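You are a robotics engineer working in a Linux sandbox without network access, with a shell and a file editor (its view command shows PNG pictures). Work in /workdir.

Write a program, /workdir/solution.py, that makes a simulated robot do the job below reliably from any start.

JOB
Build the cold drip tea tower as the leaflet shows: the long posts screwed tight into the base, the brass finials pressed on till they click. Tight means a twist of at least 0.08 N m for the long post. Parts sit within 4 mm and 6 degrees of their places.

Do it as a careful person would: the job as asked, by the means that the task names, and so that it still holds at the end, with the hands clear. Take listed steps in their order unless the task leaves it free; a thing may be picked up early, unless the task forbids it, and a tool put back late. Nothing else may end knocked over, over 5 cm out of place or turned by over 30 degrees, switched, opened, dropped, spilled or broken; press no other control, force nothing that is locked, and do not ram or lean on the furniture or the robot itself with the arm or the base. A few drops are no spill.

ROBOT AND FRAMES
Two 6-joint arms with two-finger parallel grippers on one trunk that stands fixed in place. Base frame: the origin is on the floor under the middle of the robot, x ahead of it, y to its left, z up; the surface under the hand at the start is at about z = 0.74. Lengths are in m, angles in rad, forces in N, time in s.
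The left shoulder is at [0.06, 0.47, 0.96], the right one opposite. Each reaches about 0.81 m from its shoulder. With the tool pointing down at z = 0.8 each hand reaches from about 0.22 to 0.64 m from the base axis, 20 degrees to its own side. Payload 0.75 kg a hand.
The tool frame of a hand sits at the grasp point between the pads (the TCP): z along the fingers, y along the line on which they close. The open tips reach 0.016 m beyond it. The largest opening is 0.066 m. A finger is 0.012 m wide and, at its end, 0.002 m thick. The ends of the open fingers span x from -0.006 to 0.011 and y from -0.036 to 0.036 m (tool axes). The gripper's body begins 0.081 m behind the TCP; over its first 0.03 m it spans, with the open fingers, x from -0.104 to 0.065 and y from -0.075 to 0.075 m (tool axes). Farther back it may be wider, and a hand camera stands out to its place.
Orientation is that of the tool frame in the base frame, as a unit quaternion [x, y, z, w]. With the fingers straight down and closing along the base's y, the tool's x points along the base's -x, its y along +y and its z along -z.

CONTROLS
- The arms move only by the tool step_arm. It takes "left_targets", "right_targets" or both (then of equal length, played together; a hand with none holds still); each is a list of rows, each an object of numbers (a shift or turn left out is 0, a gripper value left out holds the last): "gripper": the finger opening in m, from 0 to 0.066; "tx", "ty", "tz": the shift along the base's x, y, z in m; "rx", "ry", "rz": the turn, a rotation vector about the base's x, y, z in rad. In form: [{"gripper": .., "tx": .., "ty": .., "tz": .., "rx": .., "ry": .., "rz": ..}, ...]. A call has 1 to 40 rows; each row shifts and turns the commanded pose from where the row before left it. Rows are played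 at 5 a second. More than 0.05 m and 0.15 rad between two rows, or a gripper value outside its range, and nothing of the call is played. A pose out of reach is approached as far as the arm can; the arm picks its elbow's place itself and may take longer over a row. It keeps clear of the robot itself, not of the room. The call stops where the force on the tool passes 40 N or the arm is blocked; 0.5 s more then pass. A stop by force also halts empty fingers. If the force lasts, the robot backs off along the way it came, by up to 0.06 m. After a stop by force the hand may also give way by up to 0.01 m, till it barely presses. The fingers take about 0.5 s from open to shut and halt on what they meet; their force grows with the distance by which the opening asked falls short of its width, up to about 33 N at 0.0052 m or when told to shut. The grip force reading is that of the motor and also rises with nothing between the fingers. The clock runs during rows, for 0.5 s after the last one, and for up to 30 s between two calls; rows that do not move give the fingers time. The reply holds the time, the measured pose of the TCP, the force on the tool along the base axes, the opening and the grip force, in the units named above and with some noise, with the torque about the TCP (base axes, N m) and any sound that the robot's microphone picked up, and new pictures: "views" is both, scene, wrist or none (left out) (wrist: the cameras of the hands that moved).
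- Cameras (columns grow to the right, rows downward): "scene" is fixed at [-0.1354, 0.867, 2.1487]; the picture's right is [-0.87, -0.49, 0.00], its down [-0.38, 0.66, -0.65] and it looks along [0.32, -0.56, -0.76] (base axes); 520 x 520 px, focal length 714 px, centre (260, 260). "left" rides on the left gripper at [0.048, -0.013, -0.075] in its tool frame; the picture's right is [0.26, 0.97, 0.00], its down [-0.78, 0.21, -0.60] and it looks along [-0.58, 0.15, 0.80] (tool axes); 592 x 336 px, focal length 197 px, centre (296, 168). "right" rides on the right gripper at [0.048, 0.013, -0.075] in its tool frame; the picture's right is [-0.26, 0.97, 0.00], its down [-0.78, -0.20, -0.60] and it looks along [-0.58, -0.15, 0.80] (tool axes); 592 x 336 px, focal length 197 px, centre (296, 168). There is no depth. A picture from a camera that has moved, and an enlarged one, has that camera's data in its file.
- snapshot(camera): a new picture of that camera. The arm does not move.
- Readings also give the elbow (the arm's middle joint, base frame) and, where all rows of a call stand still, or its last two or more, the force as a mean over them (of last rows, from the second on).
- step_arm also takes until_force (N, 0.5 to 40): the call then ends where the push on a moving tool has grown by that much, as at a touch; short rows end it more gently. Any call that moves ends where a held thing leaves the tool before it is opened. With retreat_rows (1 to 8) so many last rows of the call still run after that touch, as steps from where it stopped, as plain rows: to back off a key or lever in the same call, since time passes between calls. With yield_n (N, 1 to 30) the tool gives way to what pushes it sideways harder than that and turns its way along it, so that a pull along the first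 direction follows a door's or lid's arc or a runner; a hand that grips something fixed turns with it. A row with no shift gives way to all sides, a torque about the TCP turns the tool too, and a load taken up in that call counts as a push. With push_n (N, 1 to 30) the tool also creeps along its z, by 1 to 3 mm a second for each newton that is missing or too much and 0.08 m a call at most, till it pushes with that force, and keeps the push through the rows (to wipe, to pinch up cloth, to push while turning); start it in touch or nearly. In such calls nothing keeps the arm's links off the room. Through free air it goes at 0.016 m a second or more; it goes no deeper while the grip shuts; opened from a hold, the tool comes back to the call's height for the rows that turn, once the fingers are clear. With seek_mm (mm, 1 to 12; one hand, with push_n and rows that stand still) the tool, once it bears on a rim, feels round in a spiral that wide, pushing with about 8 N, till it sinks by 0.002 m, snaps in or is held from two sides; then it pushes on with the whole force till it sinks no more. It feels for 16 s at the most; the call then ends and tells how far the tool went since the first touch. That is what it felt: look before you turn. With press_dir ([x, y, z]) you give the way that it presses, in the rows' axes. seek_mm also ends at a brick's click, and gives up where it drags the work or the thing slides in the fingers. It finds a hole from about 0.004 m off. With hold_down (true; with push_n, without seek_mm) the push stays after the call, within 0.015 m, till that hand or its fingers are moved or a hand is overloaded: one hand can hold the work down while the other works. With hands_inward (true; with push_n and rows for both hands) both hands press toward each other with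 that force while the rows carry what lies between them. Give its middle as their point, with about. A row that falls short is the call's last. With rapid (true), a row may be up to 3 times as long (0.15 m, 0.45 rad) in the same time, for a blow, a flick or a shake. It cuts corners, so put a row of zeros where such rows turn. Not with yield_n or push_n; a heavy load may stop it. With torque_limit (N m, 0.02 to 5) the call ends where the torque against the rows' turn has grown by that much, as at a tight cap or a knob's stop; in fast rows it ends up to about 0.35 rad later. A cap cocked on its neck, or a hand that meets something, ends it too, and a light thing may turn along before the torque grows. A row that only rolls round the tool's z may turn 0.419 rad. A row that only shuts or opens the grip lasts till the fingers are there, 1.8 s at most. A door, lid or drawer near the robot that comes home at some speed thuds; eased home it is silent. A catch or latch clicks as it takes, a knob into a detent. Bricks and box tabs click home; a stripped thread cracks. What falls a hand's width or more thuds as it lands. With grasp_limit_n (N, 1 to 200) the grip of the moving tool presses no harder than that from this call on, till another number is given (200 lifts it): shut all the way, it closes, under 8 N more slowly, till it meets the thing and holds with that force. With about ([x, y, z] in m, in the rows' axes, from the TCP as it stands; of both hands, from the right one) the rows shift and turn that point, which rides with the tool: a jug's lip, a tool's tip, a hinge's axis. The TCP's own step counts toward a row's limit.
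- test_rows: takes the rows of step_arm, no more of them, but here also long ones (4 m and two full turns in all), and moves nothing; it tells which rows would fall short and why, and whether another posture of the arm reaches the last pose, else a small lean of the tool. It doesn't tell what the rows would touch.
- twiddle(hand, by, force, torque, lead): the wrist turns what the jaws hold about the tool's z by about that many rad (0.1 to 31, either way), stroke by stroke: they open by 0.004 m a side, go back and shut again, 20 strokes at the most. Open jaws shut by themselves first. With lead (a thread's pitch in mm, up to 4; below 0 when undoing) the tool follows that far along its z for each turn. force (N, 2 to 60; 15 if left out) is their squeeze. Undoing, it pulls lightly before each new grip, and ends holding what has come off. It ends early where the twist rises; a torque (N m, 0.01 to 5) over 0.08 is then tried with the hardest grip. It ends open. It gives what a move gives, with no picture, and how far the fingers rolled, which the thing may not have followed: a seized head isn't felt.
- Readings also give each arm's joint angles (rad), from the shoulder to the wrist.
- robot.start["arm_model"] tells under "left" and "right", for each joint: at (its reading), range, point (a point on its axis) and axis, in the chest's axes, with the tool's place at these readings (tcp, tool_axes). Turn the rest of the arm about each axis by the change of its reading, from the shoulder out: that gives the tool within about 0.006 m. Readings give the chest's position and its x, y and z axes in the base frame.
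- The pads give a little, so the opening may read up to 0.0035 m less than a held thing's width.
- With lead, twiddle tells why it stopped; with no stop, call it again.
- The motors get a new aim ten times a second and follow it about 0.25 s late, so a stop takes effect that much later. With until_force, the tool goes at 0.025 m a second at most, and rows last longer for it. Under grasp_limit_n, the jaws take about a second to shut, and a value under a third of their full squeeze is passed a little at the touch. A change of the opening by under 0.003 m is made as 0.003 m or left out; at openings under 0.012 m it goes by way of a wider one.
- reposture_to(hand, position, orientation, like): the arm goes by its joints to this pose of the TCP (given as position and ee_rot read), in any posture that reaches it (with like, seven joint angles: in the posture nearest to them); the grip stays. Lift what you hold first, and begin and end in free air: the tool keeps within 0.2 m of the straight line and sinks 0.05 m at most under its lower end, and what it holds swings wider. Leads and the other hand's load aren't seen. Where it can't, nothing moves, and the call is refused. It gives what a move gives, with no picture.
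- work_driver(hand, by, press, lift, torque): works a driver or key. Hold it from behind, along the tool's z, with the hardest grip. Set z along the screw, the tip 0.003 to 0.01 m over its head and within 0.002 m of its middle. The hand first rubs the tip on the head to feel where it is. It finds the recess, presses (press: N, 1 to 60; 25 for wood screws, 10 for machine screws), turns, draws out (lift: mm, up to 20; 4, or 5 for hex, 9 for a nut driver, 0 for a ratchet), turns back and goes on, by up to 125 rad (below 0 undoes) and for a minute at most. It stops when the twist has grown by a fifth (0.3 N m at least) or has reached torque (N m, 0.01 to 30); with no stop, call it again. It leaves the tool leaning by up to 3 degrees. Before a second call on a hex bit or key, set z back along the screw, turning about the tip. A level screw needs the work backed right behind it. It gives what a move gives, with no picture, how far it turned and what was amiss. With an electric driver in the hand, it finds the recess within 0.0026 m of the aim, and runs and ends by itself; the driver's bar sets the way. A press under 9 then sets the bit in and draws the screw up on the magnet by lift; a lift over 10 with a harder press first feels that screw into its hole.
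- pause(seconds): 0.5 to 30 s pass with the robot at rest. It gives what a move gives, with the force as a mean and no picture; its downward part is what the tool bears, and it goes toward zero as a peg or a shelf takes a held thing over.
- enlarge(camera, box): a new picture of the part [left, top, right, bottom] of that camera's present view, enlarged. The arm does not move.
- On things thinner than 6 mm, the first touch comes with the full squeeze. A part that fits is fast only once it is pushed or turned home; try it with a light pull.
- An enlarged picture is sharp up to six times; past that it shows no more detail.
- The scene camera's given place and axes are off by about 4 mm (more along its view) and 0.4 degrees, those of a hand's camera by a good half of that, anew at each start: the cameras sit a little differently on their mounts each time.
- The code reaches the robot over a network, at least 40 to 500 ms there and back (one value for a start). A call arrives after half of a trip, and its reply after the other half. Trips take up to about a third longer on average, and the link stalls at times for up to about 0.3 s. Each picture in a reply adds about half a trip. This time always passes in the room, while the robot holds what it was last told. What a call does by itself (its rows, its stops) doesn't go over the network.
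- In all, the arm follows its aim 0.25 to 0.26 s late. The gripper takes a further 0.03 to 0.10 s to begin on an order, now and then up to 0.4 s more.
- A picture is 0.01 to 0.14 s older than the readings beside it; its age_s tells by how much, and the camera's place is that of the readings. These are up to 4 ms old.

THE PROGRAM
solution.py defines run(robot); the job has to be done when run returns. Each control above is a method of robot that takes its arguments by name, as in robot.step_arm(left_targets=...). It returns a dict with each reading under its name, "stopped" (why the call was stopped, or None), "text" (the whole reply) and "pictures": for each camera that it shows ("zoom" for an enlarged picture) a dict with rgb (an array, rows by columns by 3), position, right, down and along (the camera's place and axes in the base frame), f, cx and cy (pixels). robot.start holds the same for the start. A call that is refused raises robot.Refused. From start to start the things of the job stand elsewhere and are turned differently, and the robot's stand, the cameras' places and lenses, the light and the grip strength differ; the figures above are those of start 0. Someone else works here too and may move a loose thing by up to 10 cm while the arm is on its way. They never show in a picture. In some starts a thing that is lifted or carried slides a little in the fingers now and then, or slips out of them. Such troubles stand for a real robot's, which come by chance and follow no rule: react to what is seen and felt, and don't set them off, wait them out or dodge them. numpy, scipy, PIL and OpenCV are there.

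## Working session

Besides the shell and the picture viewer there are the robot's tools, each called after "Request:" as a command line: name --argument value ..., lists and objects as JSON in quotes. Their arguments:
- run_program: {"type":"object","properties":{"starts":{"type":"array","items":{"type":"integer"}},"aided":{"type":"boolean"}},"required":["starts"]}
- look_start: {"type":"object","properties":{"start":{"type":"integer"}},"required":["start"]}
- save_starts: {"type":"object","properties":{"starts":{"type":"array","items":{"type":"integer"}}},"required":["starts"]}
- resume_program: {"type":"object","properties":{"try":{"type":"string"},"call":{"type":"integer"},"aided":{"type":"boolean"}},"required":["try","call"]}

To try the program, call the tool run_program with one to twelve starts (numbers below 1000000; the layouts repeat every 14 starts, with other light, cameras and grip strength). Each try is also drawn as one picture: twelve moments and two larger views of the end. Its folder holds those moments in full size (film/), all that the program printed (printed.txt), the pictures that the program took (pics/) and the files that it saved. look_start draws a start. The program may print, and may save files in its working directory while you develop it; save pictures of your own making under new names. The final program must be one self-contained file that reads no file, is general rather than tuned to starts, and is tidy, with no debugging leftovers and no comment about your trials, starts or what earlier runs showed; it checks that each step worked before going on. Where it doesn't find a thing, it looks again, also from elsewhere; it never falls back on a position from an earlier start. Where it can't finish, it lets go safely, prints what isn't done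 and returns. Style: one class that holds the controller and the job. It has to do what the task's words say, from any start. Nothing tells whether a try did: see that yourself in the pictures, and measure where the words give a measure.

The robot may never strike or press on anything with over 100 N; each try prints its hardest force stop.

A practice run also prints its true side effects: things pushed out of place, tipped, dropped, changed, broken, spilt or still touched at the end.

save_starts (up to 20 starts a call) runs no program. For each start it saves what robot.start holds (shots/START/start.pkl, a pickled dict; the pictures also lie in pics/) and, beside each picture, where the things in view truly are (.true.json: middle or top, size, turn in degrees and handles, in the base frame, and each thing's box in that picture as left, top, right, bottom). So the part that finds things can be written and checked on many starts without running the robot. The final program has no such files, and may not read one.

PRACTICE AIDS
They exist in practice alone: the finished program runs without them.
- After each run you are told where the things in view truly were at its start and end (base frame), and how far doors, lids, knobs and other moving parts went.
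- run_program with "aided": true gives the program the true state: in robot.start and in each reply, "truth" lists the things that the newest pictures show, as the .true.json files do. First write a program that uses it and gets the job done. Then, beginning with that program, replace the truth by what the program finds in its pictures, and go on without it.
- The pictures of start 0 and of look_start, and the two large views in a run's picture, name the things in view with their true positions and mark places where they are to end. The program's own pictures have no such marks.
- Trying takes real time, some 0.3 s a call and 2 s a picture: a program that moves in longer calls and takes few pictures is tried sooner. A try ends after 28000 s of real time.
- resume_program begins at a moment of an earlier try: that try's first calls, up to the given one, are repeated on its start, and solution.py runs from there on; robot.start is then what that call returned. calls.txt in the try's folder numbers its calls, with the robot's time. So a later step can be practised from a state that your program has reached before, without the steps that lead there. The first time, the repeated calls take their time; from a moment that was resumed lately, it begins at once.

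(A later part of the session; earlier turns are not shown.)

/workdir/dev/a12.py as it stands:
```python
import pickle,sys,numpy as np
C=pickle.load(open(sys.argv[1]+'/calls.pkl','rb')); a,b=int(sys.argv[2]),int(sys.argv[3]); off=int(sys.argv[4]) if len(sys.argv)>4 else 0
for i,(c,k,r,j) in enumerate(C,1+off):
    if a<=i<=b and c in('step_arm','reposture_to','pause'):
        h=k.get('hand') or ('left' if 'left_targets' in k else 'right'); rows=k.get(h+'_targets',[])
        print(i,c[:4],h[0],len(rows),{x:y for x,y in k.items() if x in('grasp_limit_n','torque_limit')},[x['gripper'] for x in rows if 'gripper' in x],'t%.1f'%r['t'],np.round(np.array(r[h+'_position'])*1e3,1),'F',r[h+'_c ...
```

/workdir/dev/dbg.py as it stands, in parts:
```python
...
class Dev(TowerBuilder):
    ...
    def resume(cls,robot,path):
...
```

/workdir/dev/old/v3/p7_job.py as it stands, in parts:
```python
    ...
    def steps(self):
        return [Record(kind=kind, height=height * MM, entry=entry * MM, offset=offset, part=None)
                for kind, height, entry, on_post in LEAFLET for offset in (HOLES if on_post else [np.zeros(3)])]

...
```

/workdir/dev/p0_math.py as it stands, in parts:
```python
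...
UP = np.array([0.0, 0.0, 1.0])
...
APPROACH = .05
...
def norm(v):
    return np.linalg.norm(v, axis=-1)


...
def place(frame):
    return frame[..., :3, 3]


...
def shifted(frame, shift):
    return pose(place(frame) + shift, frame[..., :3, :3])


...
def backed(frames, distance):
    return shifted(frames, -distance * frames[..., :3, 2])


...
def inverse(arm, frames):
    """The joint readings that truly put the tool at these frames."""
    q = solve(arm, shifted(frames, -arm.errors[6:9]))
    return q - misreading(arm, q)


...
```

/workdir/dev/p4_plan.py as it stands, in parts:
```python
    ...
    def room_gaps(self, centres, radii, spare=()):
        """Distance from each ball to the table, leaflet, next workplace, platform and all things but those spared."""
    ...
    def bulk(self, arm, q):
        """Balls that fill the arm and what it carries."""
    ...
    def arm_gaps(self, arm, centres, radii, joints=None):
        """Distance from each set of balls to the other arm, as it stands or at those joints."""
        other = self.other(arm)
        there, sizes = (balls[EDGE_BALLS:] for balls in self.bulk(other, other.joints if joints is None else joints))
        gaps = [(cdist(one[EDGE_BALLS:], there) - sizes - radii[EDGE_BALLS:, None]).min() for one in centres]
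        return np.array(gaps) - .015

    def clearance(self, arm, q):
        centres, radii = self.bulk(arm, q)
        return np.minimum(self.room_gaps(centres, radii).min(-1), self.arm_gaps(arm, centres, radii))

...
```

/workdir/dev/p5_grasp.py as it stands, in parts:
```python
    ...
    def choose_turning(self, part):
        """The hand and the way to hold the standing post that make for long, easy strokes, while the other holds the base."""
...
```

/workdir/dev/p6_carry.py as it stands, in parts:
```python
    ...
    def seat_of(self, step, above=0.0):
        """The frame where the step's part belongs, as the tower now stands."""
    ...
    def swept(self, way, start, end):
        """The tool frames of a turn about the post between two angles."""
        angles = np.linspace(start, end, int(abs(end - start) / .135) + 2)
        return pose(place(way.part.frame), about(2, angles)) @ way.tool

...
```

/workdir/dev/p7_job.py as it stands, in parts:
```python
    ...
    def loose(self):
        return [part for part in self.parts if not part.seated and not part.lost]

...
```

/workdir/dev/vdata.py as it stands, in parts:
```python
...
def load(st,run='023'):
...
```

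```bash
cd /workdir; awk 'NR%15==0' /tmp/mem.txt | cut -c1-120; sort -k2 -n -r /tmp/mem.txt | head -2; grep -h CKPT runs/027_start41/log.txt; grep -h SETBACK runs/027_start*/log.txt
```

```text
CKPT 63 prepared cpu 50 wall 274 t 152.5
CKPT 272 long post True cpu 84 wall 1223 mem 498 t 565.0
CKPT 411 long post True cpu 105 wall 1873 mem 580 t 866.3
CKPT 537 long post True cpu 120 wall 2307 mem 580 t 1139.3
CKPT 570 flask True cpu 124 wall 2395 mem 580 t 1202.3
CKPT 607 shelf True cpu 131 wall 2487 mem 580 t 1268.0
CKPT 645 glass True cpu 135 wall 2565 mem 580 t 1327.9
CKPT 680 short post True cpu 150 wall 2646 mem 580 t 1394.5
CKPT 714 short post True cpu 158 wall 2733 mem 580 t 1455.8
CKPT 748 short post True cpu 163 wall 2812 mem 580 t 1502.8
CKPT 797 shelf True cpu 170 wall 2926 mem 580 t 1578.4
CKPT 837 finial True cpu 177 wall 3023 mem 580 t 1656.1
CKPT 880 finial True cpu 181 wall 3084 mem 580 t 1720.8
CKPT 919 finial True cpu 185 wall 3142 mem 580 t 1779.6
CKPT 954 globe True cpu 189 wall 3203 mem 580 t 1842.3
CKPT 1002 lid True cpu 193 wall 3260 mem 580 t 1910.2
!! SETBACK 103 t270 long post the right arm finds no free way
!! SETBACK 114 t292 long post the right arm finds no free way
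!! SETBACK 123 t312 long post the right arm finds no free way
!! SETBACK 805 t1606 shelf the shelf does not go in
!! SETBACK 852 t1655 shelf the shelf does not go in
!! SETBACK 909 t1711 shelf the shelf does not go in
!! SETBACK 662 t1280 glass the glass is not where it was
!! SETBACK 986 t1756 globe the right arm finds no free way
!! SETBACK 989 t1766 globe the right arm finds no free way
!! SETBACK 992 t1781 globe the right arm finds no free way
!! SETBACK 995 t1798 globe the right arm finds no free way
!! SETBACK 1000 t1822 globe the right arm finds no free way
!! SETBACK 475 t1003 long post the right arm finds no free way
!! SETBACK 1107 t2041 lid the lid can't be aimed at its place
!! SETBACK 1145 t2079 lid the lid does not sit in its place
!! SETBACK 987 t1918 finial the finial is not where it was
!! SETBACK 1211 t2475 finial no way is found to bring the finial to its place
!! SETBACK 1214 t2480 finial no way is found to bring the finial to its place
!! SETBACK 1217 t2483 finial no way is found to bring the finial to its place
!! SETBACK 1220 t2486 finial no way is found to bring the finial to its place
!! SETBACK 1223 t2489 finial no way is found to bring the finial to its place
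!! SETBACK 404 t908 long post the left arm finds no free way
!! SETBACK 1039 t1861 finial no way is found to bring the finial to its place
!! SETBACK 1042 t1864 finial no way is found to bring the finial to its place
!! SETBACK 1045 t1866 finial no way is found to bring the finial to its place
!! SETBACK 1048 t1868 finial no way is found to bring the finial to its place
!! SETBACK 1051 t1870 finial no way is found to bring the finial to its placeawk: fatal: cannot open file `/tmp/mem.txt' for reading: No such file or directory
sort: cannot read: /tmp/mem.txt: No such file or directory
```

View /workdir/runs/027_start41/film.png

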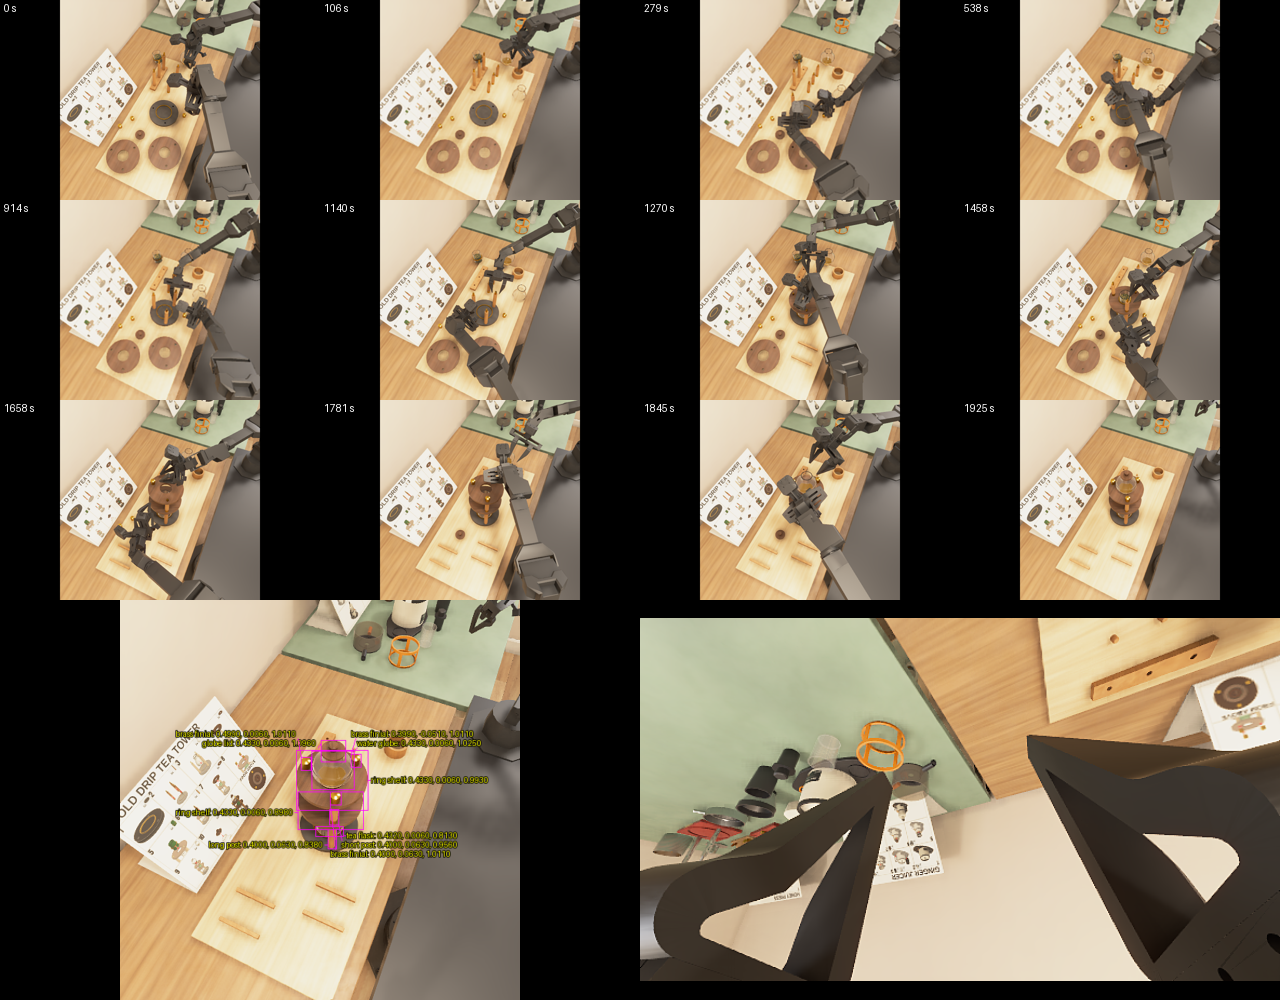

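```bash
cd /workdir; ps aux | grep memmon | head -3; grep -v stroke runs/027_start28/log.txt | grep -v " long post .* \[" | cut -c1-200 | sed -n '1,40p'; echo ......; grep -n "plan shelf" runs/027_start28/log.txt; tail -75 runs/027_start28/log.txt | head -60 | cut -c1-170
```

```text
agent     4136  0.0  0.0   4320  2696 ?        S    17:36   0:00 grep memmon
   base [433.7 -88.4 761.1] lean 0 3739 1.00
   shelf [338.6 116.3 766.6] lean 0 1422 0.87
   shelf [518.4 216.4 766.4] lean 0 1275 0.91
   short post [ 469.1 -308.3  802.2] lean 0 1014 0.93
   short post [ 468.9 -238.3  802.3] lean 0 1285 0.91
   short post [ 469.2 -378.4  802.3] lean 0 993 0.92
   long post [ 564.3 -378.2  835.5] lean 0 1384 0.93
   long post [ 564.2 -308.2  835.7] lean 0 1608 0.89
   long post [ 564.  -238.1  835.8] lean 0 1514 0.90
   glass [ 327.1 -263.9  785.2] lean 0 0 0.00
   globe [ 349.  -438.3  817.1] lean 0 0 0.00
   flask [ 468.2 -462.4  794.7] lean 0 0 0.00
   lid [593.6  85.5 764.8] lean 0 0 0.00
   finial [471.4  83.4 762.2] lean 0 0 0.00
   finial [285.8 -33.8 762.1] lean 0 0 0.00
   finial [404.3 269.4 762.3] lean 0 0 0.00
   cup [ 349.  -438.3  768.5] lean 0 0 0.00
CKPT 63 prepared cpu 46 wall 266 t 147.8
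!! SETBACK 103 t270 long post the right arm finds no free way
!! SETBACK 114 t292 long post the right arm finds no free way
!! SETBACK 123 t312 long post the right arm finds no free way
   truth  base [([0.429, -0.093, 0.761], -95.0, 0, [0.75, 0.772])] est mid [427.2 -91.5 761.1] z0 750.1 lean [-0.1  0.7]
CKPT 220 long post True cpu 103 wall 1130 mem 682 t 544.2
   truth  base [([0.43, -0.096, 0.761], -95.0, 0, [0.75, 0.772])] est mid [429.  -94.1 761.1] z0 750.1 lean [-0.1  0.7]
CKPT 373 long post True cpu 124 wall 1773 mem 713 t 858.1
   truth  base [([0.43, -0.095, 0.761], -95.0, 0, [0.75, 0.772])] est mid [427.5 -93.9 761.1] z0 750.1 lean [-0.1  0.7]
CKPT 506 long post True cpu 139 wall 2347 mem 752 t 1161.6
== plan flask : flask [ 468.2 -462.4  749.7] right cost 0.7 tilt 0.32>0.32 cpu 1.9 t1162 final
   511 t1171 flask 90 1.00 [-3.5 -0.3 -2.4 -1.8  0.8  0.1] F [-0.4 -0.1 -1. ] w60.1
   513 t1173 flask 90 1.00 [-0.1  0.2 -0.  -0.5  0.7 -0.2] F [-0.2  0.2  0.6] w60.1
   515 t1177 flask 90 1.00 [-0.4 -0.   0.2 -1.  13.2 -4.6] F [ 0.5 -1.2  0.2] w60.1
   523 t1195 flask 59 1.00 [   3.5   -0.6 -168.7  -12.4   -0.8    0. ] F [ 1.   1.4 -1.6] w45.6
   526 t1201 flask 82 0.82 [ -0.2  -1.9 -14.1  -1.3   5.5   0. ] F [0.4 0.6 0.6] w45.6
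   529 t1203 flask 80 0.85 [ 0.9  1.1 -7.2  7.9  1.3 -0. ] F [ 1.5 -0.4  0. ] w45.6
   532 t1206 flask 82 0.93 [ 0.8  0.4 -2.8  5.3 -0.8  0. ] F [-0.5  0.3  0.3] w45.6
   533 t1208 flask 82 0.93 [-0.7] F [-0.7  0.2  2.6] w45.6
   537 t1212 flask 151 0.91 [-0.   0.   0.7  0.9  1.3 -0. ] F [ 0.7  1.  -1.5] w59.8
   truth  flask [([0.43, -0.095, 0.813], -110.0, 0, [0.768, 0.858])] est mid [429.2 -92.6 812.3] z0 767.3 lean [-1.3  0.9]
   truth  base [([0.43, -0.095, 0.761], -95.0, 0, [0.75, 0.772])] est mid [429.2 -92.6 761.1] z0 750.1 lean [-0.1  0.7]
CKPT 539 flask True cpu 144 wall 2431 mem 752 t 1211.8
......
151:== plan shelf : shelf [338.6 116.3 761.6] right cost 1.7 tilt 0.32>0.32 cpu 3.0 t1212 final
221:== plan shelf : shelf [518.4 216.4 761.4] left cost 2.1 tilt 0.72>0.72 cpu 1.2 t1503 final
   819 t1620 shelf 169 0.65 [  0.    0.  -13.9  -8.6  15.2   2. ] F [ 4.  -4.2  0.1] w53.0
   822 t1622 shelf 177 0.59 [ 0.4  0.2 -2.5 -9.4 10.6  1.5] F [ 4.5 -5.9 -0.1] w53.0
   823 t1625 shelf 177 0.59 [20.9] F [ 3.6 -5.6  2. ] w53.0
   824 t1626 shelf 177 0.59 [20.8] F [ 1.1 -2.1  5.4] w53.0
   827 t1628 shelf 175 0.58 [  1.2  -4.9  -3.9 -21.6   5.  -13.9] F [-3.3  4.8 -3.3] w53.0
   830 t1630 shelf 173 0.65 [ -0.8  -0.4 -13.3   2.1  -5.1   1.5] F [-4.3  5.3 -3.3] w53.0
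   833 t1633 shelf 174 0.61 [ -0.7  -0.2  -5.    3.7 -10.7  -3.5] F [ 3.6 -6.2  0. ] w53.0
   834 t1636 shelf 174 0.61 [21.2] F [ 4.1 -5.5  2.3] w53.0
   835 t1637 shelf 174 0.61 [20.2] F [-0.1 -0.3  4.8] w53.0
   838 t1639 shelf 173 0.60 [  0.8  -3.1  -5.3 -23.7 -20.1 -12.6] F [-3.7  4.8 -3. ] w53.0
   841 t1641 shelf 177 0.59 [ -0.    0.1  -1.2 -15.8  -8.3  -1.3] F [ 1.8 -3.5 -0.8] w53.0
   842 t1644 shelf 177 0.59 [20.3] F [ 3.7 -4.8  2.7] w53.0
   843 t1645 shelf 177 0.59 [20.4] F [-0.6 -0.5  5.2] w53.0
   846 t1647 shelf 172 0.59 [  0.4  -2.4  -5.6 -22.4 -18.7 -15.4] F [-3.9  5.2 -1.5] w53.0
   849 t1650 shelf 176 0.59 [  0.1  -1.   -1.1 -14.6  -7.6   0.1] F [ 3.1 -4.7 -0.5] w53.0
   850 t1652 shelf 176 0.59 [20.2] F [ 3.3 -5.2  3.7] w53.0
   851 t1654 shelf 176 0.59 [19.8] F [ 1.1 -3.   8. ] w53.0
!! SETBACK 852 t1655 shelf the shelf does not go in
   858 t1661 shelf 177 0.66 [  0.3   1.5 -27.3   9.    2.2   5.5] F [ 4.8 -6.   0.5] w53.0
   861 t1664 shelf 181 0.63 [  0.4   0.6 -17.2   6.5  -2.   -1.3] F [ 2.9 -5.2 -0.6] w53.0
   864 t1666 shelf 175 0.63 [ 0.2  0.7 -9.2  1.5 -1.6 -2.1] F [ 4.  -6.6  0.9] w53.0
   867 t1668 shelf 174 0.63 [ 0.2  0.5 -4.4 -1.7 -1.1 -0.7] F [ 6.1 -5.8  0.4] w53.0
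   868 t1671 shelf 174 0.63 [21.1] F [ 4.2 -5.5  3.4] w53.0
   869 t1672 shelf 174 0.63 [20.5] F [ 0.7 -2.4  3.4] w53.0
   872 t1674 shelf 170 0.65 [  0.5  -3.  -10.1 -22.1  -7.7 -12.3] F [-3.6  5.8 -2.8] w53.0
   875 t1677 shelf 177 0.58 [  0.4   0.9  -1.4 -14.1  -2.2   3.7] F [ 2.8 -3.7 -0.6] w53.0
   876 t1680 shelf 177 0.58 [20.6] F [ 3.8 -5.2  2.5] w53.0
   877 t1681 shelf 177 0.58 [20.1] F [ 2.1 -2.7  6. ] w53.0
   880 t1683 shelf 172 0.60 [  2.6  -3.1  -5.4 -17.  -12.6 -20.3] F [-4.   5.7 -1.6] w53.0
   883 t1685 shelf 176 0.60 [-0.3 -0.1 -1.6 -5.9 15.   4.8] F [ 3.6 -4.4 -0.5] w53.0
   886 t1688 shelf 177 0.60 [ -0.8   0.1 -14.   -3.4  -1.5  -2.4] F [-3.5  5.9 -3.3] w53.0
   889 t1690 shelf 176 0.60 [-0.7  0.4 -6.1 -6.4 -6.8 -3.6] F [ 4.3 -5.5  0.9] w53.0
   890 t1693 shelf 176 0.60 [21.1] F [ 4.8 -5.2  3.7] w53.0
   891 t1694 shelf 176 0.60 [20.7] F [ 2.8 -4.6  6.4] w53.0
   894 t1696 shelf 175 0.61 [  2.5  -4.1  -9.2 -20.5 -15.1   0.7] F [-3.4  5.2 -3.6] w53.0
   897 t1698 shelf 176 0.62 [-0.2 -1.7 -1.6 -3.9 -2.9 -4.4] F [ 4.8 -6.6  1. ] w53.0
   900 t1700 shelf 178 0.64 [  1.    0.  -11.4  -0.9  -5.1   0.4] F [-0.9  3.  -1.5] w53.0
   903 t1703 shelf 177 0.63 [-0.5  1.3 -4.5 -0.2  2.9  2.1] F [ 5.9 -6.4  0.9] w53.0
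   906 t1705 shelf 175 0.62 [  0.8  -0.4  -1.7 -10.3  -4.4   0.2] F [ 1.8 -2.6 -1.8] w53.0
   907 t1708 shelf 175 0.62 [20.8] F [ 3.5 -5.1  3.5] w53.0
   908 t1709 shelf 175 0.62 [20.8] F [ 2.6 -2.9  7.8] w53.0
!! SETBACK 909 t1711 shelf the shelf does not go in
Traceback (most recent call last):
  File "solution.py", line 1942, in advance
    try: super().advance(step)
         ~~~~~~~~~~~~~~~^^^^^^
  File "solution.py", line 1553, in advance
    self.fit_part(arm, step)
    ~~~~~~~~~~~~~^^^^^^^^^^^
  File "solution.py", line 1525, in fit_part
    watcher = self.put(arm, step)
  File "solution.py", line 1400, in put
    raise Setback(f"the {step.kind} does not go in")
<run_path>.Setback: the shelf does not go in

During handling of the above exception, another exception occurred:

Traceback (most recent call last):
  File "solution.py", line 1974, in go
    try: b.build()
```

```bash
cd /workdir; sed -n '186,240p' runs/027_start28/log.txt | cut -c1-170; ls runs/027_start28/d07[5-9]* runs/027_start28/d08[0-1]*; cat dev/mont.py
```

```text
   641 t1378 short post 136 0.82 [ 0.8  0.4 -3.9 13.8 -7.8  0. ] F [-0.1 -0.1  0.2] w17.4
   642 t1381 short post 136 0.82 [8.7] F [0.9 0.3 1.1] w17.4
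   643 t1383 short post 136 0.82 [-0.1] F [-1.8  0.6  3.5] w17.4
   647 t1386 short post 212 0.91 [-0.3  0.7 -0.2  1.8 -1.3  0. ] F [2.2 1.  0.1] w35.3
   truth  short post [([0.497, -0.101, 0.956], -136.0, 0, [0.903, 1.008])] est mid [495.1 -99.8 955.7] z0 903.2 lean [1.3 1.8]
   truth  base [([0.43, -0.095, 0.761], -95.0, 0, [0.75, 0.772])] est mid [428.9 -93.4 761.1] z0 750.1 lean [-0.1  0.7]
CKPT 649 short post True cpu 170 wall 2685 mem 752 t 1386.0
== plan short post : short post [ 468.9 -238.3  749.8] right cost 0.2 tilt 0.40>0.40 cpu 5.9 t1386 final
   654 t1401 short post 127 0.87 [-2.3 -0.3 -2.3  1.   2.3 -0.2] F [ 2.7  0.9 -0.6] w35.3
   656 t1403 short post 126 0.90 [-1.   1.5 -0.8 -1.8  2.6  1.8] F [-0.2 -0.3  1.1] w35.3
   660 t1409 short post 126 0.90 [ -1.7   0.4  -2.1  -3.2  -1.1 -11.4] F [-2.7 -0.4  0. ] w35.3
   670 t1434 short post 137 0.82 [  1.5   2.7 -23.4  -6.4 -11.7   0. ] F [ 1.   0.3 -1.1] w17.4
   673 t1437 short post 137 0.82 [  0.9   0.8 -15.2  -9.4  -9.    0. ] F [-0.3  0.8  1. ] w17.4
   676 t1439 short post 138 0.80 [ -0.1  -0.8  -9.8 -10.5  -6.2   0. ] F [-0.1 -0.3  0.7] w17.4
   679 t1441 short post 138 0.76 [-0.4  0.9 -4.1 -4.6 -5.2  0. ] F [ 0.5 -0.1  0.5] w17.4
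   680 t1444 short post 138 0.76 [10.2] F [ 0.7 -0.2  0. ] w17.4
   681 t1446 short post 138 0.76 [-0.4] F [-1.4 -1.   5.5] w17.4
   685 t1450 short post 240 0.91 [-0.4 -0.3  0.3 -0.5  0.2  0. ] F [ 0.9  1.1 -1.5] w34.4
   truth  short post [([0.403, -0.035, 0.956], -154.0, 0, [0.903, 1.008])] est mid [401.8 -32.7 955.2] z0 902.7 lean [-0.2 -0.5]
   truth  base [([0.43, -0.095, 0.761], -95.0, 0, [0.75, 0.772])] est mid [429.3 -92.8 761.1] z0 750.1 lean [-0.1  0.7]
CKPT 687 short post True cpu 180 wall 2796 mem 752 t 1449.5
== plan short post : short post [ 469.1 -308.3  749.7] right cost 0.2 tilt 0.24>0.24 cpu 1.8 t1450 final
   692 t1462 short post 126 0.94 [-2.8 -0.6 -1.2  0.2  3.  -0.8] F [-0.3 -0.4 -1.7] w34.4
   694 t1464 short post 126 0.94 [-0.   0.5 -0.7 -1.   0.3  0.6] F [ 0.5 -1.1  1.4] w34.4
   698 t1470 short post 126 0.94 [ 1.3  0.2  0.7  0.6 -3.1 -7.3] F [ 1.6 -0.5 -0.8] w34.4
   706 t1488 short post 133 0.89 [  0.8  -1.9 -29.5  -1.6   7.8   0. ] F [-1.  -1.  -0.8] w17.4
   709 t1491 short post 134 0.90 [  0.5  -1.1 -18.2  -0.3  14.5   0. ] F [-0.1 -0.1  0.5] w17.4
   712 t1493 short post 135 0.90 [  0.5  -0.9 -12.   -3.4  13.7   0. ] F [0.2 0.7 0.2] w17.4
   715 t1496 short post 134 0.89 [ 0.   0.5 -5.4  4.6 15.8 -0. ] F [-0.5  0.1  0.6] w17.4
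   716 t1498 short post 134 0.89 [9.3] F [-0.7  0.4  1.2] w17.4
   717 t1500 short post 134 0.89 [0.1] F [-1.2  0.8  7.5] w17.0
   721 t1503 short post 234 0.92 [-0.2  0.4  0.  -1.1  4.   0. ] F [-0.2  0.6 -2.1] w35.3
   truth  short post [([0.392, -0.149, 0.956], -177.0, 0, [0.903, 1.008])] est mid [ 391.1 -147.5  955.5] z0 903.0 lean [-4.  -1.1]
   truth  base [([0.43, -0.095, 0.761], -95.0, 0, [0.75, 0.772])] est mid [429.  -93.  761.1] z0 750.1 lean [-0.1  0.7]
CKPT 723 short post True cpu 185 wall 2877 mem 752 t 1503.4
== plan shelf : shelf [518.4 216.4 761.4] left cost 2.1 tilt 0.72>0.72 cpu 1.2 t1503 final
   728 t1516 shelf 133 0.84 [ 0.9 -0.5  1.  -1.4 -0.4  0.5] F [ 0.4 -0.1 -1.2] w35.3
   731 t1519 shelf 107 0.77 [ 0.1  0.1  0.3 -0.1  0.6  1.3] F [0.8 1.  0. ] w35.3
   735 t1525 shelf 107 0.77 [ 0.1  0.9 -1.9 -3.8  9.2  5.5] F [ 2.9 -0.7 -2.6] w66.0
   745 t1551 shelf 95 0.64 [ -2.8   7.2 -24.7  -0.3  -6.1 -52.2] F [ 0.7 -0.8 -0.8] w53.0
   748 t1553 shelf 138 0.61 [ -1.4  -1.4 -12.7  -7.8   0.3 -14.7] F [ 4.9 -5.1  1.2] w53.0
   751 t1556 shelf 144 0.63 [ -2.1  -1.9  -6.5 -11.5  -2.5 -18.1] F [ 4.5 -5.5  0.3] w53.0
   754 t1558 shelf 146 0.64 [ 0.6  0.1 -2.3 -8.4 -3.5  5.9] F [ 4.3 -3.7  0.4] w53.0
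   755 t1560 shelf 146 0.64 [20.6] F [ 3.7 -5.6  3.4] w53.0
   756 t1562 shelf 146 0.64 [20.2] F [-1.9  1.6  5.3] w53.0
   759 t1564 shelf 150 0.67 [  1.2  -3.1  -1.6 -20.6 -13.1  -8. ] F [-3.9  5.5 -3.2] w53.0
   762 t1566 shelf 139 0.61 [ -2.   -0.9 -12.6  -2.3   1.5  -0.8] F [-3.6  4.  -2.5] w53.0
   765 t1568 shelf 148 0.63 [  1.   -0.7  -2.3  -2.2 -14.6  -4.9] F [ 0.6 -1.9 -1. ] w53.0
   768 t1571 shelf 137 0.63 [  2.5   2.4 -13.6  -1.6   3.3   3.1] F [-2.8  5.  -3.4] w53.0
   771 t1573 shelf 144 0.66 [-2.8 -0.9 -5.2 -1.8 -1.6 -3.1] F [ 4.1 -5.3  0.5] w53.0
   774 t1575 shelf 148 0.64 [  0.1  -0.   -2.7   5.1 -15.4  -5.9] F [ 4.6 -6.4 -0.5] w53.0
   775 t1578 shelf 148 0.64 [20.9] F [ 3.7 -5.2  2.8] w53.0
   776 t1579 shelf 148 0.64 [19.9] F [-0.3  1.1  6.2] w53.0
   779 t1581 shelf 146 0.58 [  2.4  -2.7 -11.2 -28.8 -10.5  -9.4] F [-3.4  5.1 -2.7] w53.0
   782 t1584 shelf 150 0.65 [ -3.7  -1.7  -0.8  -2.9 -10.7   0.3] F [ 4.4 -6.3  0.3] w53.0
runs/027_start28/d0754_046_leftaimshelf.png
runs/027_start28/d0754_047_rightaimshelf.png
runs/027_start28/d0774_048_leftaimshelf.png
runs/027_start28/d0774_049_rightaimshelf.png
runs/027_start28/d0788_050_leftaimshelf.png
runs/027_start28/d0788_051_rightaimshelf.png
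runs/027_start28/d0802_052_leftaimshelf.png
runs/027_start28/d0802_053_rightaimshelf.png
runs/027_start28/d0805_054_rightset.png
runs/027_start28/d0805_055_leftset.png
runs/027_start28/d0805_056_rightset.png
import sys,numpy as np
from PIL import Image,ImageDraw
def mont(files,out,cols=3,scale=1.0,label=True):
    ims=[Image.open(f).convert('RGB') for f in files]
    if scale!=1: ims=[i.resize((int(i.width*scale),int(i.height*scale)),Image.LANCZOS) for i in ims]
    w=max(i.width for i in ims);h=max(i.height for i in ims)
    rows=(len(ims)+cols-1)//cols
    M=Image.new('RGB',(w*cols,h*rows))
    for k,(i,f) in enumerate(zip(ims,files)):
        M.paste(i,((k%cols)*w,(k//cols)*h))
        if label: ImageDraw.Draw(M).text(((k%cols)*w+3,(k//cols)*h+3),f.split('/')[-1],fill=(0,0,255))
    M.save(out)
if __name__=='__main__':
    mont(sys.argv[4:],sys.argv[1],int(sys.argv[2]),float(sys.argv[3]))
```

```bash
cd /workdir; python3 dev/mont.py /tmp/m.png 2 1.4 runs/027_start28/d0754_04[67]* runs/027_start28/d0802_05*
```

```text
(no output)
```

View /tmp/m.png

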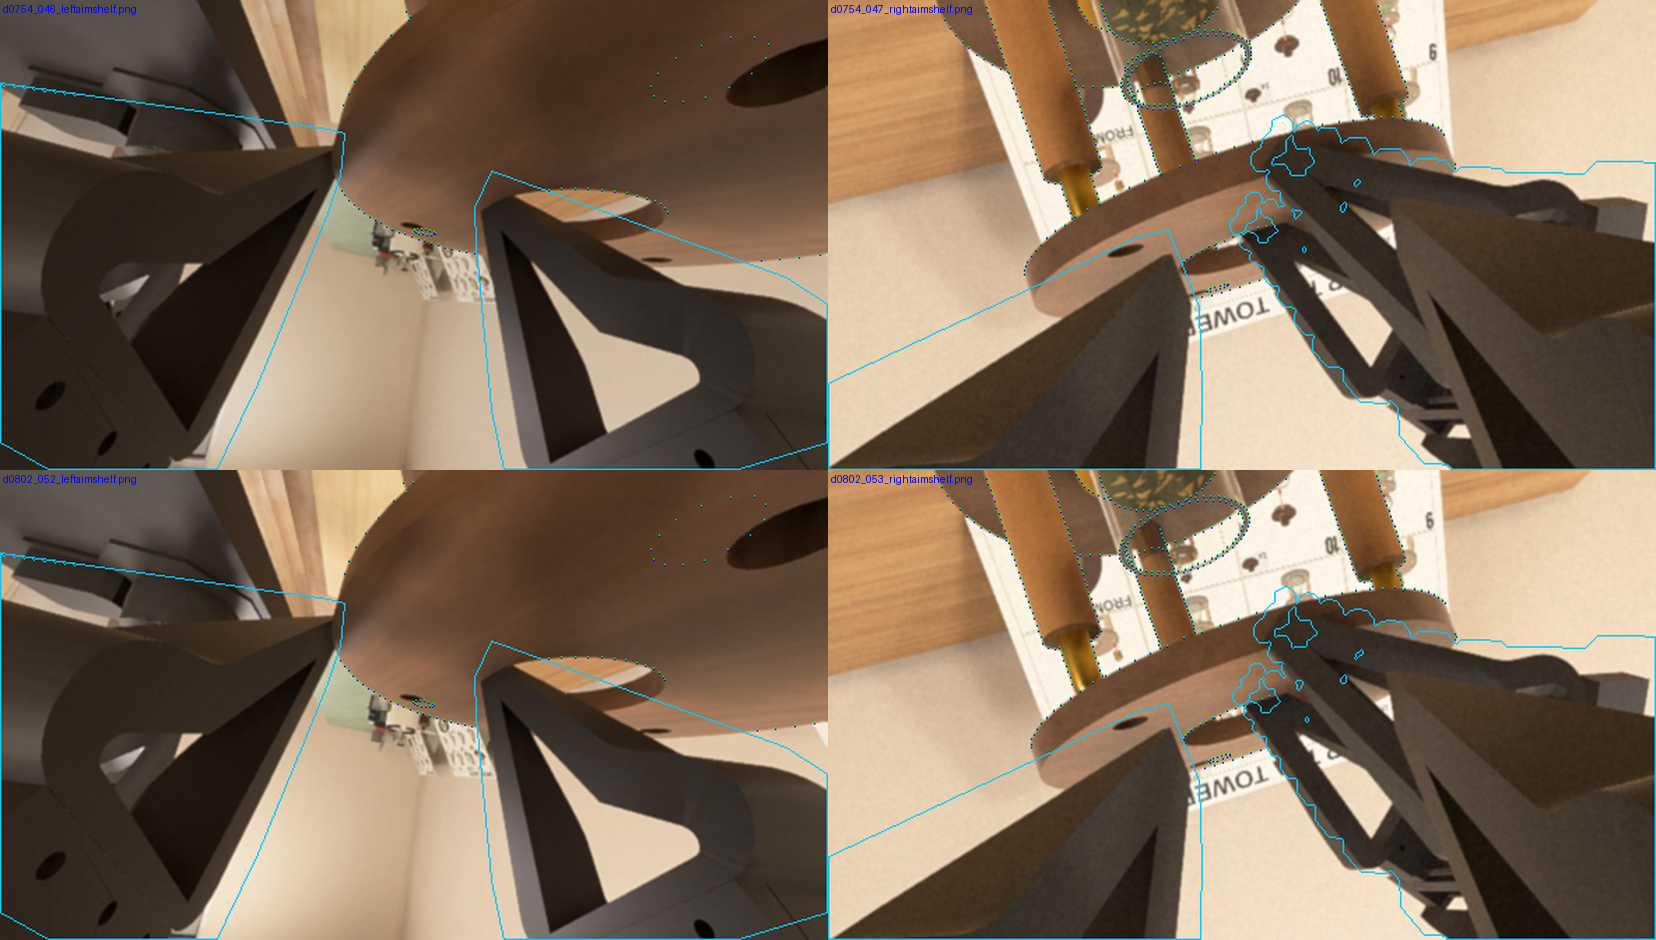

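```bash
cd /workdir; sed -n '19,62p' runs/027_start28/log.txt | cut -c1-170; python3 dev/a12.py 027_start28 98 128 2>&1 | cut -c1-200 | head -50
```

```text
== plan long post : long post [ 564.  -238.1  756.8] right cost 0.3 tilt 0.72>0.72 cpu 25.2 t148 final
   68 t212 long post 131 0.98 [-1.3  0.2 -2.1 -5.3  1.5  1. ] F [-1.4 -1.2  1.4] w35.0
   71 t215 long post 133 1.00 [-0.1 -0.   0.  -0.1 -0.2  0.3] F [ 1.9  2.  -0.7] w35.0
   76 t222 long post 133 1.00 [ -0.2  -0.8  -1.  -11.6  -2.3  -0.7] F [-1.8 -0.6 -0.7] w35.0
   84 t244 long post 149 0.97 [ -0.8   1.5 -31.6  15.5   5.6  -0. ] F [-0.2  0.2 -0.9] w17.0
   87 t246 long post 122 1.00 [  0.    1.7 -16.7  11.8   4.7  -0. ] F [-0.1 -0.5  1.6] w17.0
   90 t248 long post 124 0.98 [  0.    1.  -10.4   6.1   3.9  -0. ] F [0.6 0.1 0.4] w17.0
   93 t250 long post 129 1.00 [-0.1  0.5 -3.9  4.3  1.2 -0. ] F [ 0.1 -0.1  1. ] w17.0
   94 t253 long post 129 1.00 [-0.1] F [-2.  -3.3  5.3] w17.0
   98 t256 long post 214 0.98 [ 0.1 -0.1  0.   6.1 -1.   0. ] F [ 3.   1.1 -0.7] w35.3
!! SETBACK 103 t270 long post the right arm finds no free way
!! SETBACK 114 t292 long post the right arm finds no free way
!! SETBACK 123 t312 long post the right arm finds no free way
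   141 t347 long post 96 0.97 [ 0.   5.2 -1.6  0.1 -3.2] F [0.9 1.6 0.2] w35.3
      stroke 3.14 off 1.0 y 0.3 tilt 0.24 w 18.0 ff 10.2 Tz 0.05 F [-2.9 -4.5 -1.3] holder [ 1.2 -1.5 17.5]
   148 t364 long post 98 0.99 [  3.1   4.7  -2.1  -0.2 -10.6] F [-2.6 -1.9 -0.2] w35.0
      stroke 3.14 off 3.6 y -0.4 tilt 0.24 w 18.0 ff 9.6 Tz 0.05 F [-5.1 -5.1  0.8] holder [ 1.7 -0.8 17.8]
   155 t382 long post 96 0.98 [  6.3   4.   -2.2   0.2 -10.9] F [2.8 1.7 0.6] w35.0
      stroke 3.14 off 0.7 y 1.1 tilt 0.24 w 18.0 ff 10.3 Tz 0.05 F [-5.9 -7.7  1.1] holder [ 1.5 -0.9 18.4]
   162 t399 long post 97 0.99 [  9.4   3.7  -3.   -0.4 -25.8] F [-3.2 -1.5 -0.4] w35.0
      stroke 3.14 off 2.0 y 1.2 tilt 0.24 w 18.0 ff 10.2 Tz 0.08 F [-1.8 -2.8 -0.3] holder [ 1.8 -1.4 17.3]
   169 t417 long post 96 0.97 [ 12.6   3.2  -3.6  -1.3 -34.2] F [-2.8 -1.8 -0.8] w35.0
      stroke 3.14 off 3.0 y -0.7 tilt 0.24 w 18.0 ff 9.5 Tz 0.07 F [-4.1 -3.4  2.2] holder [ 1.2 -1.2 18.3]
   175 t434 long post 95 0.98 [ 15.7   2.7  -4.   -0.6 -33.8] F [2.9 1.2 0.2] w35.0
      stroke 3.14 off 1.2 y 0.2 tilt 0.24 w 18.0 ff 9.5 Tz 0.06 F [-2.  -3.6 -0.4] holder [ 1.3 -1.3 18.6]
   182 t451 long post 97 0.99 [ 18.8   2.2  -3.9  -0.7 -37.3] F [2.3 2.1 0.1] w35.0
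      stroke 3.14 off 0.1 y 1.8 tilt 0.24 w 18.0 ff 10.5 Tz 0.07 F [-4.9 -7.   0.5] holder [ 0.8  1.  19.3]
   189 t469 long post 98 0.97 [ 22.    1.8  -4.8  -1.9 -55.6] F [-1.1 -1.4 -0.7] w35.0
      stroke 3.14 off 3.4 y -0.2 tilt 0.24 w 18.0 ff 9.7 Tz 0.04 F [0.2 0.1 4.6] holder [ 2.  -0.1 17.8]
   196 t487 long post 95 0.99 [ 25.1   1.2  -5.3  -2.  -56.5] F [ 4.2  2.9 -0.1] w35.0
      stroke 3.14 off -1.0 y 0.8 tilt 0.24 w 17.7 ff 9.2 Tz 0.13 F [-4.2 -7.1 -0.2] holder [ 0.7  0.8 18.9]
   203 t505 long post 97 1.00 [ 28.3   1.2  -5.6  -2.7 -67.5] F [0.7 1.6 0.2] w34.7
      stroke 3.14 off 3.2 y 0.7 tilt 0.24 w 17.7 ff 10.2 Tz 0.1 F [-3.  -2.5  0.5] holder [ 0.7  0.4 19.4]
   210 t523 long post 95 0.99 [ 31.4   1.   -6.5  -3.1 -73.3] F [3.  1.6 0.4] w34.7
      stroke 3.14 off -1.0 y 0.3 tilt 0.24 w 17.7 ff 9.6 Tz 0.1 F [-3.4 -6.1 -0.2] holder [ 0.2  0.1 18.8]
   truth  long post [([0.495, -0.098, 0.838], 174.0, 0, [0.759, 0.917])] est mid [493.  -96.3 838. ] z0 759.0 lean [0. 0.]
   truth  base [([0.429, -0.093, 0.761], -95.0, 0, [0.75, 0.772])] est mid [427.2 -91.5 761.1] z0 750.1 lean [-0.1  0.7]
CKPT 220 long post True cpu 103 wall 1130 mem 682 t 544.2
== plan long post : long post [ 564.3 -378.2  756.5] right cost 0.3 tilt 0.56>0.56 cpu 6.0 t544 final
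   225 t561 long post 140 0.84 [-2.9  1.2  1.2  0.6 -1.6  0.1] F [ 0.8  0.3 -0.5] w34.7
   227 t563 long post 143 0.77 [-0.7 -0.5  0.7  0.2  0.7  0.4] F [ 0.2 -1.2  1.4] w34.7
   232 t571 long post 143 0.77 [  0.5   0.1   0.2   7.5 -18.1  -9.7] F [ 3.4 -1.3 -2.1] w34.7
   242 t598 long post 146 0.95 [  1.2  -0.3 -25.3  -9.9  -7.5   0. ] F [ 1.1  2.2 -0.7] w17.4
   245 t600 long post 124 0.98 [  1.6  -1.3 -17.5 -12.7  -3.5   0. ] F [ 0.2  0.  -0.3] w17.4
Traceback (most recent call last):
  File "/workdir/dev/a12.py", line 2, in <module>
    C=pickle.load(open(sys.argv[1]+'/calls.pkl','rb')); a,b=int(sys.argv[2]),int(sys.argv[3]); off=int(sys.argv[4]) if len(sys.argv)>4 else 0
                  ~~~~^^^^^^^^^^^^^^^^^^^^^^^^^^^^^^^
FileNotFoundError: [Errno 2] No such file or directory: '027_start28/calls.pkl'
```

View /workdir/start0/pics/000_scene.png

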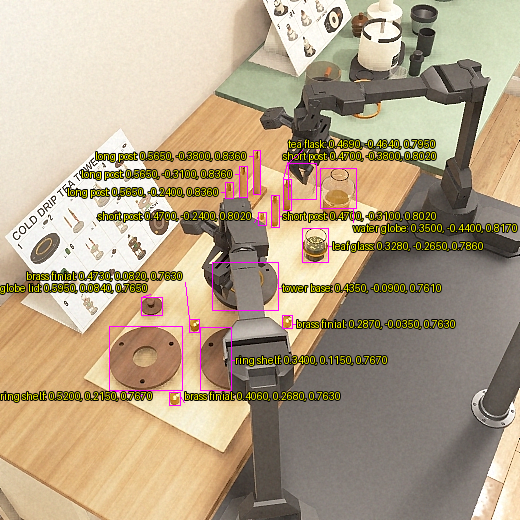

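```bash
cd /workdir; python3 dev/a12.py runs/027_start28 98 128 2>&1 | cut -c1-200 | head -50; ls runs/027_start28 | grep -v '^d0' | grep -v ck_; cat runs/027_start41/printed.txt
```

```text
99 step l 7 {} [] t264.1 [347.9 -14.5 818.8] F [2.0, -2.4, -2.0] T [-0.06, 0.06, 0.01] w 0.066 0.1 
100 repo l 0 {} [] t265.1 [347.6 -14.4 818.6] F [0.3, 0.2, 0.2] T [0.02, 0.01, -0.01] w 0.066 0.1 
101 step l 6 {'grasp_limit_n': 12} [0.0] t267.1 [379.1 -31.6 793.5] F [-1.1, 2.7, 0.0] T [0.04, 0.01, 0.02] w 0.0391 0.1 
102 step l 4 {} [] t268.7 [379.6 -32.9 783.1] F [-0.7, 1.7, 1.2] T [0.03, -0.01, 0.03] w 0.0152 0.0 
103 step l 3 {} [] t270.1 [379.3 -33.  782.6] F [2.5, -1.5, 18.5] T [-0.07, -0.2, -0.01] w 0.0 25.7 
104 repo l 0 {} [] t272.5 [379.5 -33.4 783.5] F [0.2, 0.2, 0.5] T [0.01, 0.04, -0.01] w 0.0 25.8 
105 step l 1 {} [0.016] t273.6 [379.3 -33.4 783.4] F [-1.5, 0.1, -0.7] T [0.04, -0.04, 0.07] w 0.0161 0.1 
106 step l 8 {} [] t276.0 [348.3 -17.5 819.4] F [1.3, -3.7, -1.4] T [0.0, 0.0, -0.08] w 0.0161 0.0 
107 repo r 0 {} [] t276.9 [ 498.8 -123.5  881.2] F [1.3, 1.4, -0.3] T [-0.01, 0.01, 0.0] w 0.0353 0.1 
108 step r 1 {} [0.0513] t278.1 [ 498.8 -123.6  881.3] F [1.1, 0.8, 0.7] T [-0.01, 0.05, 0.03] w 0.0512 0.2 
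109 step r 8 {} [] t280.5 [ 494.4 -156.7  919.9] F [3.0, 1.6, -0.7] T [0.02, 0.0, 0.0] w 0.0512 0.0 
110 step l 3 {} [] t285.9 [347.9 -14.1 819.7] F [1.6, -3.4, -1.3] T [0.03, -0.05, -0.01] w 0.0161 0.1 
111 repo l 0 {} [] t286.9 [347.5 -14.1 819.5] F [0.7, 0.8, -0.6] T [-0.02, -0.01, 0.05] w 0.0161 0.1 
112 step l 6 {'grasp_limit_n': 12} [0.0] t288.9 [378.5 -31.7 793.8] F [-1.6, 4.1, 1.5] T [0.0, -0.01, 0.08] w 0.0 17.4 
113 step l 4 {} [] t290.4 [379.  -31.9 783. ] F [-1.6, 1.8, 2.8] T [0.04, 0.0, 0.01] w 0.0 17.2 
114 step l 3 {} [] t291.8 [379.  -31.4 782.8] F [6.2, -7.6, 14.7] T [-0.14, -0.27, 0.03] w 0.0 17.8 
115 repo l 0 {} [] t294.9 [378.8 -31.8 783.3] F [-0.3, -0.3, -0.4] T [0.01, 0.02, 0.04] w 0.0 17.8 
116 step l 1 {} [0.016] t296.1 [378.7 -32.8 783.7] F [0.1, 0.1, -1.3] T [-0.06, 0.01, -0.01] w 0.0161 0.1 
117 step l 8 {} [] t298.4 [348.5 -15.3 819.9] F [1.3, -3.4, -1.6] T [-0.02, 0.03, -0.02] w 0.0161 0.0 
118 repo r 0 {} [] t299.4 [ 494.2 -159.2  921.1] F [-0.7, -0.2, -0.9] T [-0.01, 0.02, 0.01] w 0.0512 0.1 
119 step l 3 {} [] t306.6 [347.2 -14.  818.4] F [-0.1, 0.3, 0.7] T [0.02, 0.03, -0.05] w 0.0161 0.0 
120 repo l 0 {} [] t307.6 [346.2 -13.4 817. ] F [-0.8, 0.1, 0.1] T [0.05, -0.05, 0.01] w 0.0161 0.0 
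121 step l 6 {'grasp_limit_n': 12} [0.0] t309.5 [379.5 -32.1 793.5] F [-1.6, 2.8, 0.1] T [-0.01, -0.04, 0.04] w 0.0 19.9 
122 step l 4 {} [] t311.1 [378.6 -33.1 782.7] F [0.7, -0.2, 2.1] T [0.02, -0.01, 0.03] w 0.0 19.6 
123 step l 3 {} [] t312.4 [377.1 -32.4 782.6] F [2.7, -4.8, 16.9] T [-0.1, -0.19, -0.02] w 0.0 19.2 
124 repo l 0 {} [] t315.5 [376.8 -33.1 783.3] F [-0.1, 0.1, 0.4] T [0.01, -0.01, 0.0] w 0.0 19.3 
125 step l 1 {} [0.016] t316.6 [376.3 -33.6 783.4] F [-0.4, 0.0, -0.3] T [-0.01, 0.02, 0.0] w 0.0161 0.1 
126 step l 8 {} [] t319.0 [345.6 -17.7 820.3] F [1.0, -2.6, -1.3] T [0.01, 0.01, -0.03] w 0.0161 0.1 
127 repo r 0 {} [] t320.0 [ 494.7 -158.7  922.6] F [-0.5, 0.5, -1.0] T [0.02, -0.01, -0.03] w 0.0512 0.0 
128 step l 3 {} [] t327.1 [348.2 -11.9 818. ] F [1.3, -2.4, -0.8] T [-0.02, 0.0, 0.1] w 0.0161 0.0 
calls.pkl
calls.txt
film
film.png
log.txt
pics
printed.txt
solution.py
The tower is built.
```

```bash
cd /workdir/dev; cat > repro.py <<'E'
import subprocess,pickle,json,os,glob,sys
subprocess.run('cd /workdir/dev; cat p0_math.py p1_shapes.py p2_vision.py p3_ctl.py p[4-8]_*.py dbg.py > /tmp/build_%d.py'%os.getpid(),shell=True,check=True)
exec(compile(open('/tmp/build_%d.py'%os.getpid()).read(),'/tmp/build_%d.py'%os.getpid(),'exec'))
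def L(*a): print(*a)
def state(run,ck,call=None):
    """world of checkpoint ck, arms as after that call"""
    run='/workdir/runs/'+run; C=pickle.load(open(run+'/calls.pkl','rb')); call=call or ck
    while 'left_position' not in C[call-1][2]: call-=1
    b=Dev.resume(Record(start=C[call-1][2]),run+'/ck_%d.pkl'%ck); b.C=C; return b
E
cat > t_r1.py <<'E'
exec(open('/workdir/dev/repro.py').read())
np.set_printoptions(precision=2)
b=state('027_start30',1000); arm=b.right; g=arm.grasp; step=[s for s in b.steps if s.kind=='globe'][0]
tool=b.seat_of(step)@g.spin@np.linalg.inv(arm.hold); goal=inverse(arm,shifted(tool,.06*UP))
print(arm.joints,goal,b.clearance(arm,np.array([arm.joints,goal])))
b=state('027_start28',63,103); step=b.steps[0]; p=min(b.loose(),key=lambda p:norm(place(p.frame)-[.564,-.238,.757])); p.frame=b.seat_of(step); p.seated=True; step.part=p
w=b.choose_turning(p); arm=w.arm; goal=inverse(arm,backed(b.swept(w,w.entry,w.entry)[0],APPROACH))
print(arm.name,arm.joints,goal,b.clearance(arm,np.array([arm.joints,goal])),w.entry,w.sweep)
for q in (arm.joints,goal):
    c,r=b.bulk(arm,q[None]); print(b.room_gaps(c,r).min(),b.arm_gaps(arm,c,r))
E
python3 t_r1.py; ls ../runs/027_start33/ck* ../runs/027_start37/ck* | tr '\n' ' '
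```

```text
[ 0.66  0.15  1.72 -0.69  1.89 -0.79] [0.76 0.51 0.86 0.42 0.95 2.56] [0.05 0.04]
right [ 0.48  0.56  1.55  0.89  0.75 -1.43] [0.71 0.65 1.13 0.02 1.1  0.05] [0.02 0.01] 1.5707963267948966 3.141592653589793
0.01965774578369283 [0.08]
0.008965400642202276 [0.04]
../runs/027_start33/ck_1077.pkl ../runs/027_start33/ck_1204.pkl ../runs/027_start33/ck_284.pkl ../runs/027_start33/ck_430.pkl ../runs/027_start33/ck_593.pkl ../runs/027_start33/ck_627.pkl ../runs/027_start33/ck_63.pkl ../runs/027_start33/ck_659.pkl ../runs/027_start33/ck_695.pkl ../runs/027_start33/ck_738.pkl ../runs/027_start33/ck_782.pkl ../runs/027_start33/ck_818.pkl ../runs/027_start33/ck_857.pkl ../runs/027_start33/ck_897.pkl ../runs/027_start33/ck_938.pkl ../runs/027_start33/ck_983.pkl ../runs/027_start37/ck_1038.pkl ../runs/027_start37/ck_1051.pkl ../runs/027_start37/ck_160.pkl ../runs/027_start37/ck_389.pkl ../runs/027_start37/ck_561.pkl ../runs/027_start37/ck_694.pkl ../runs/027_start37/ck_743.pkl ../runs/027_start37/ck_777.pkl ../runs/027_start37/ck_812.pkl ../runs/027_start37/ck_844.pkl ../runs/027_start37/ck_878.pkl ../runs/027_start37/ck_915.pkl ../runs/027_start37/ck_954.pkl ../runs/027_start37/ck_997.pkl 
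```

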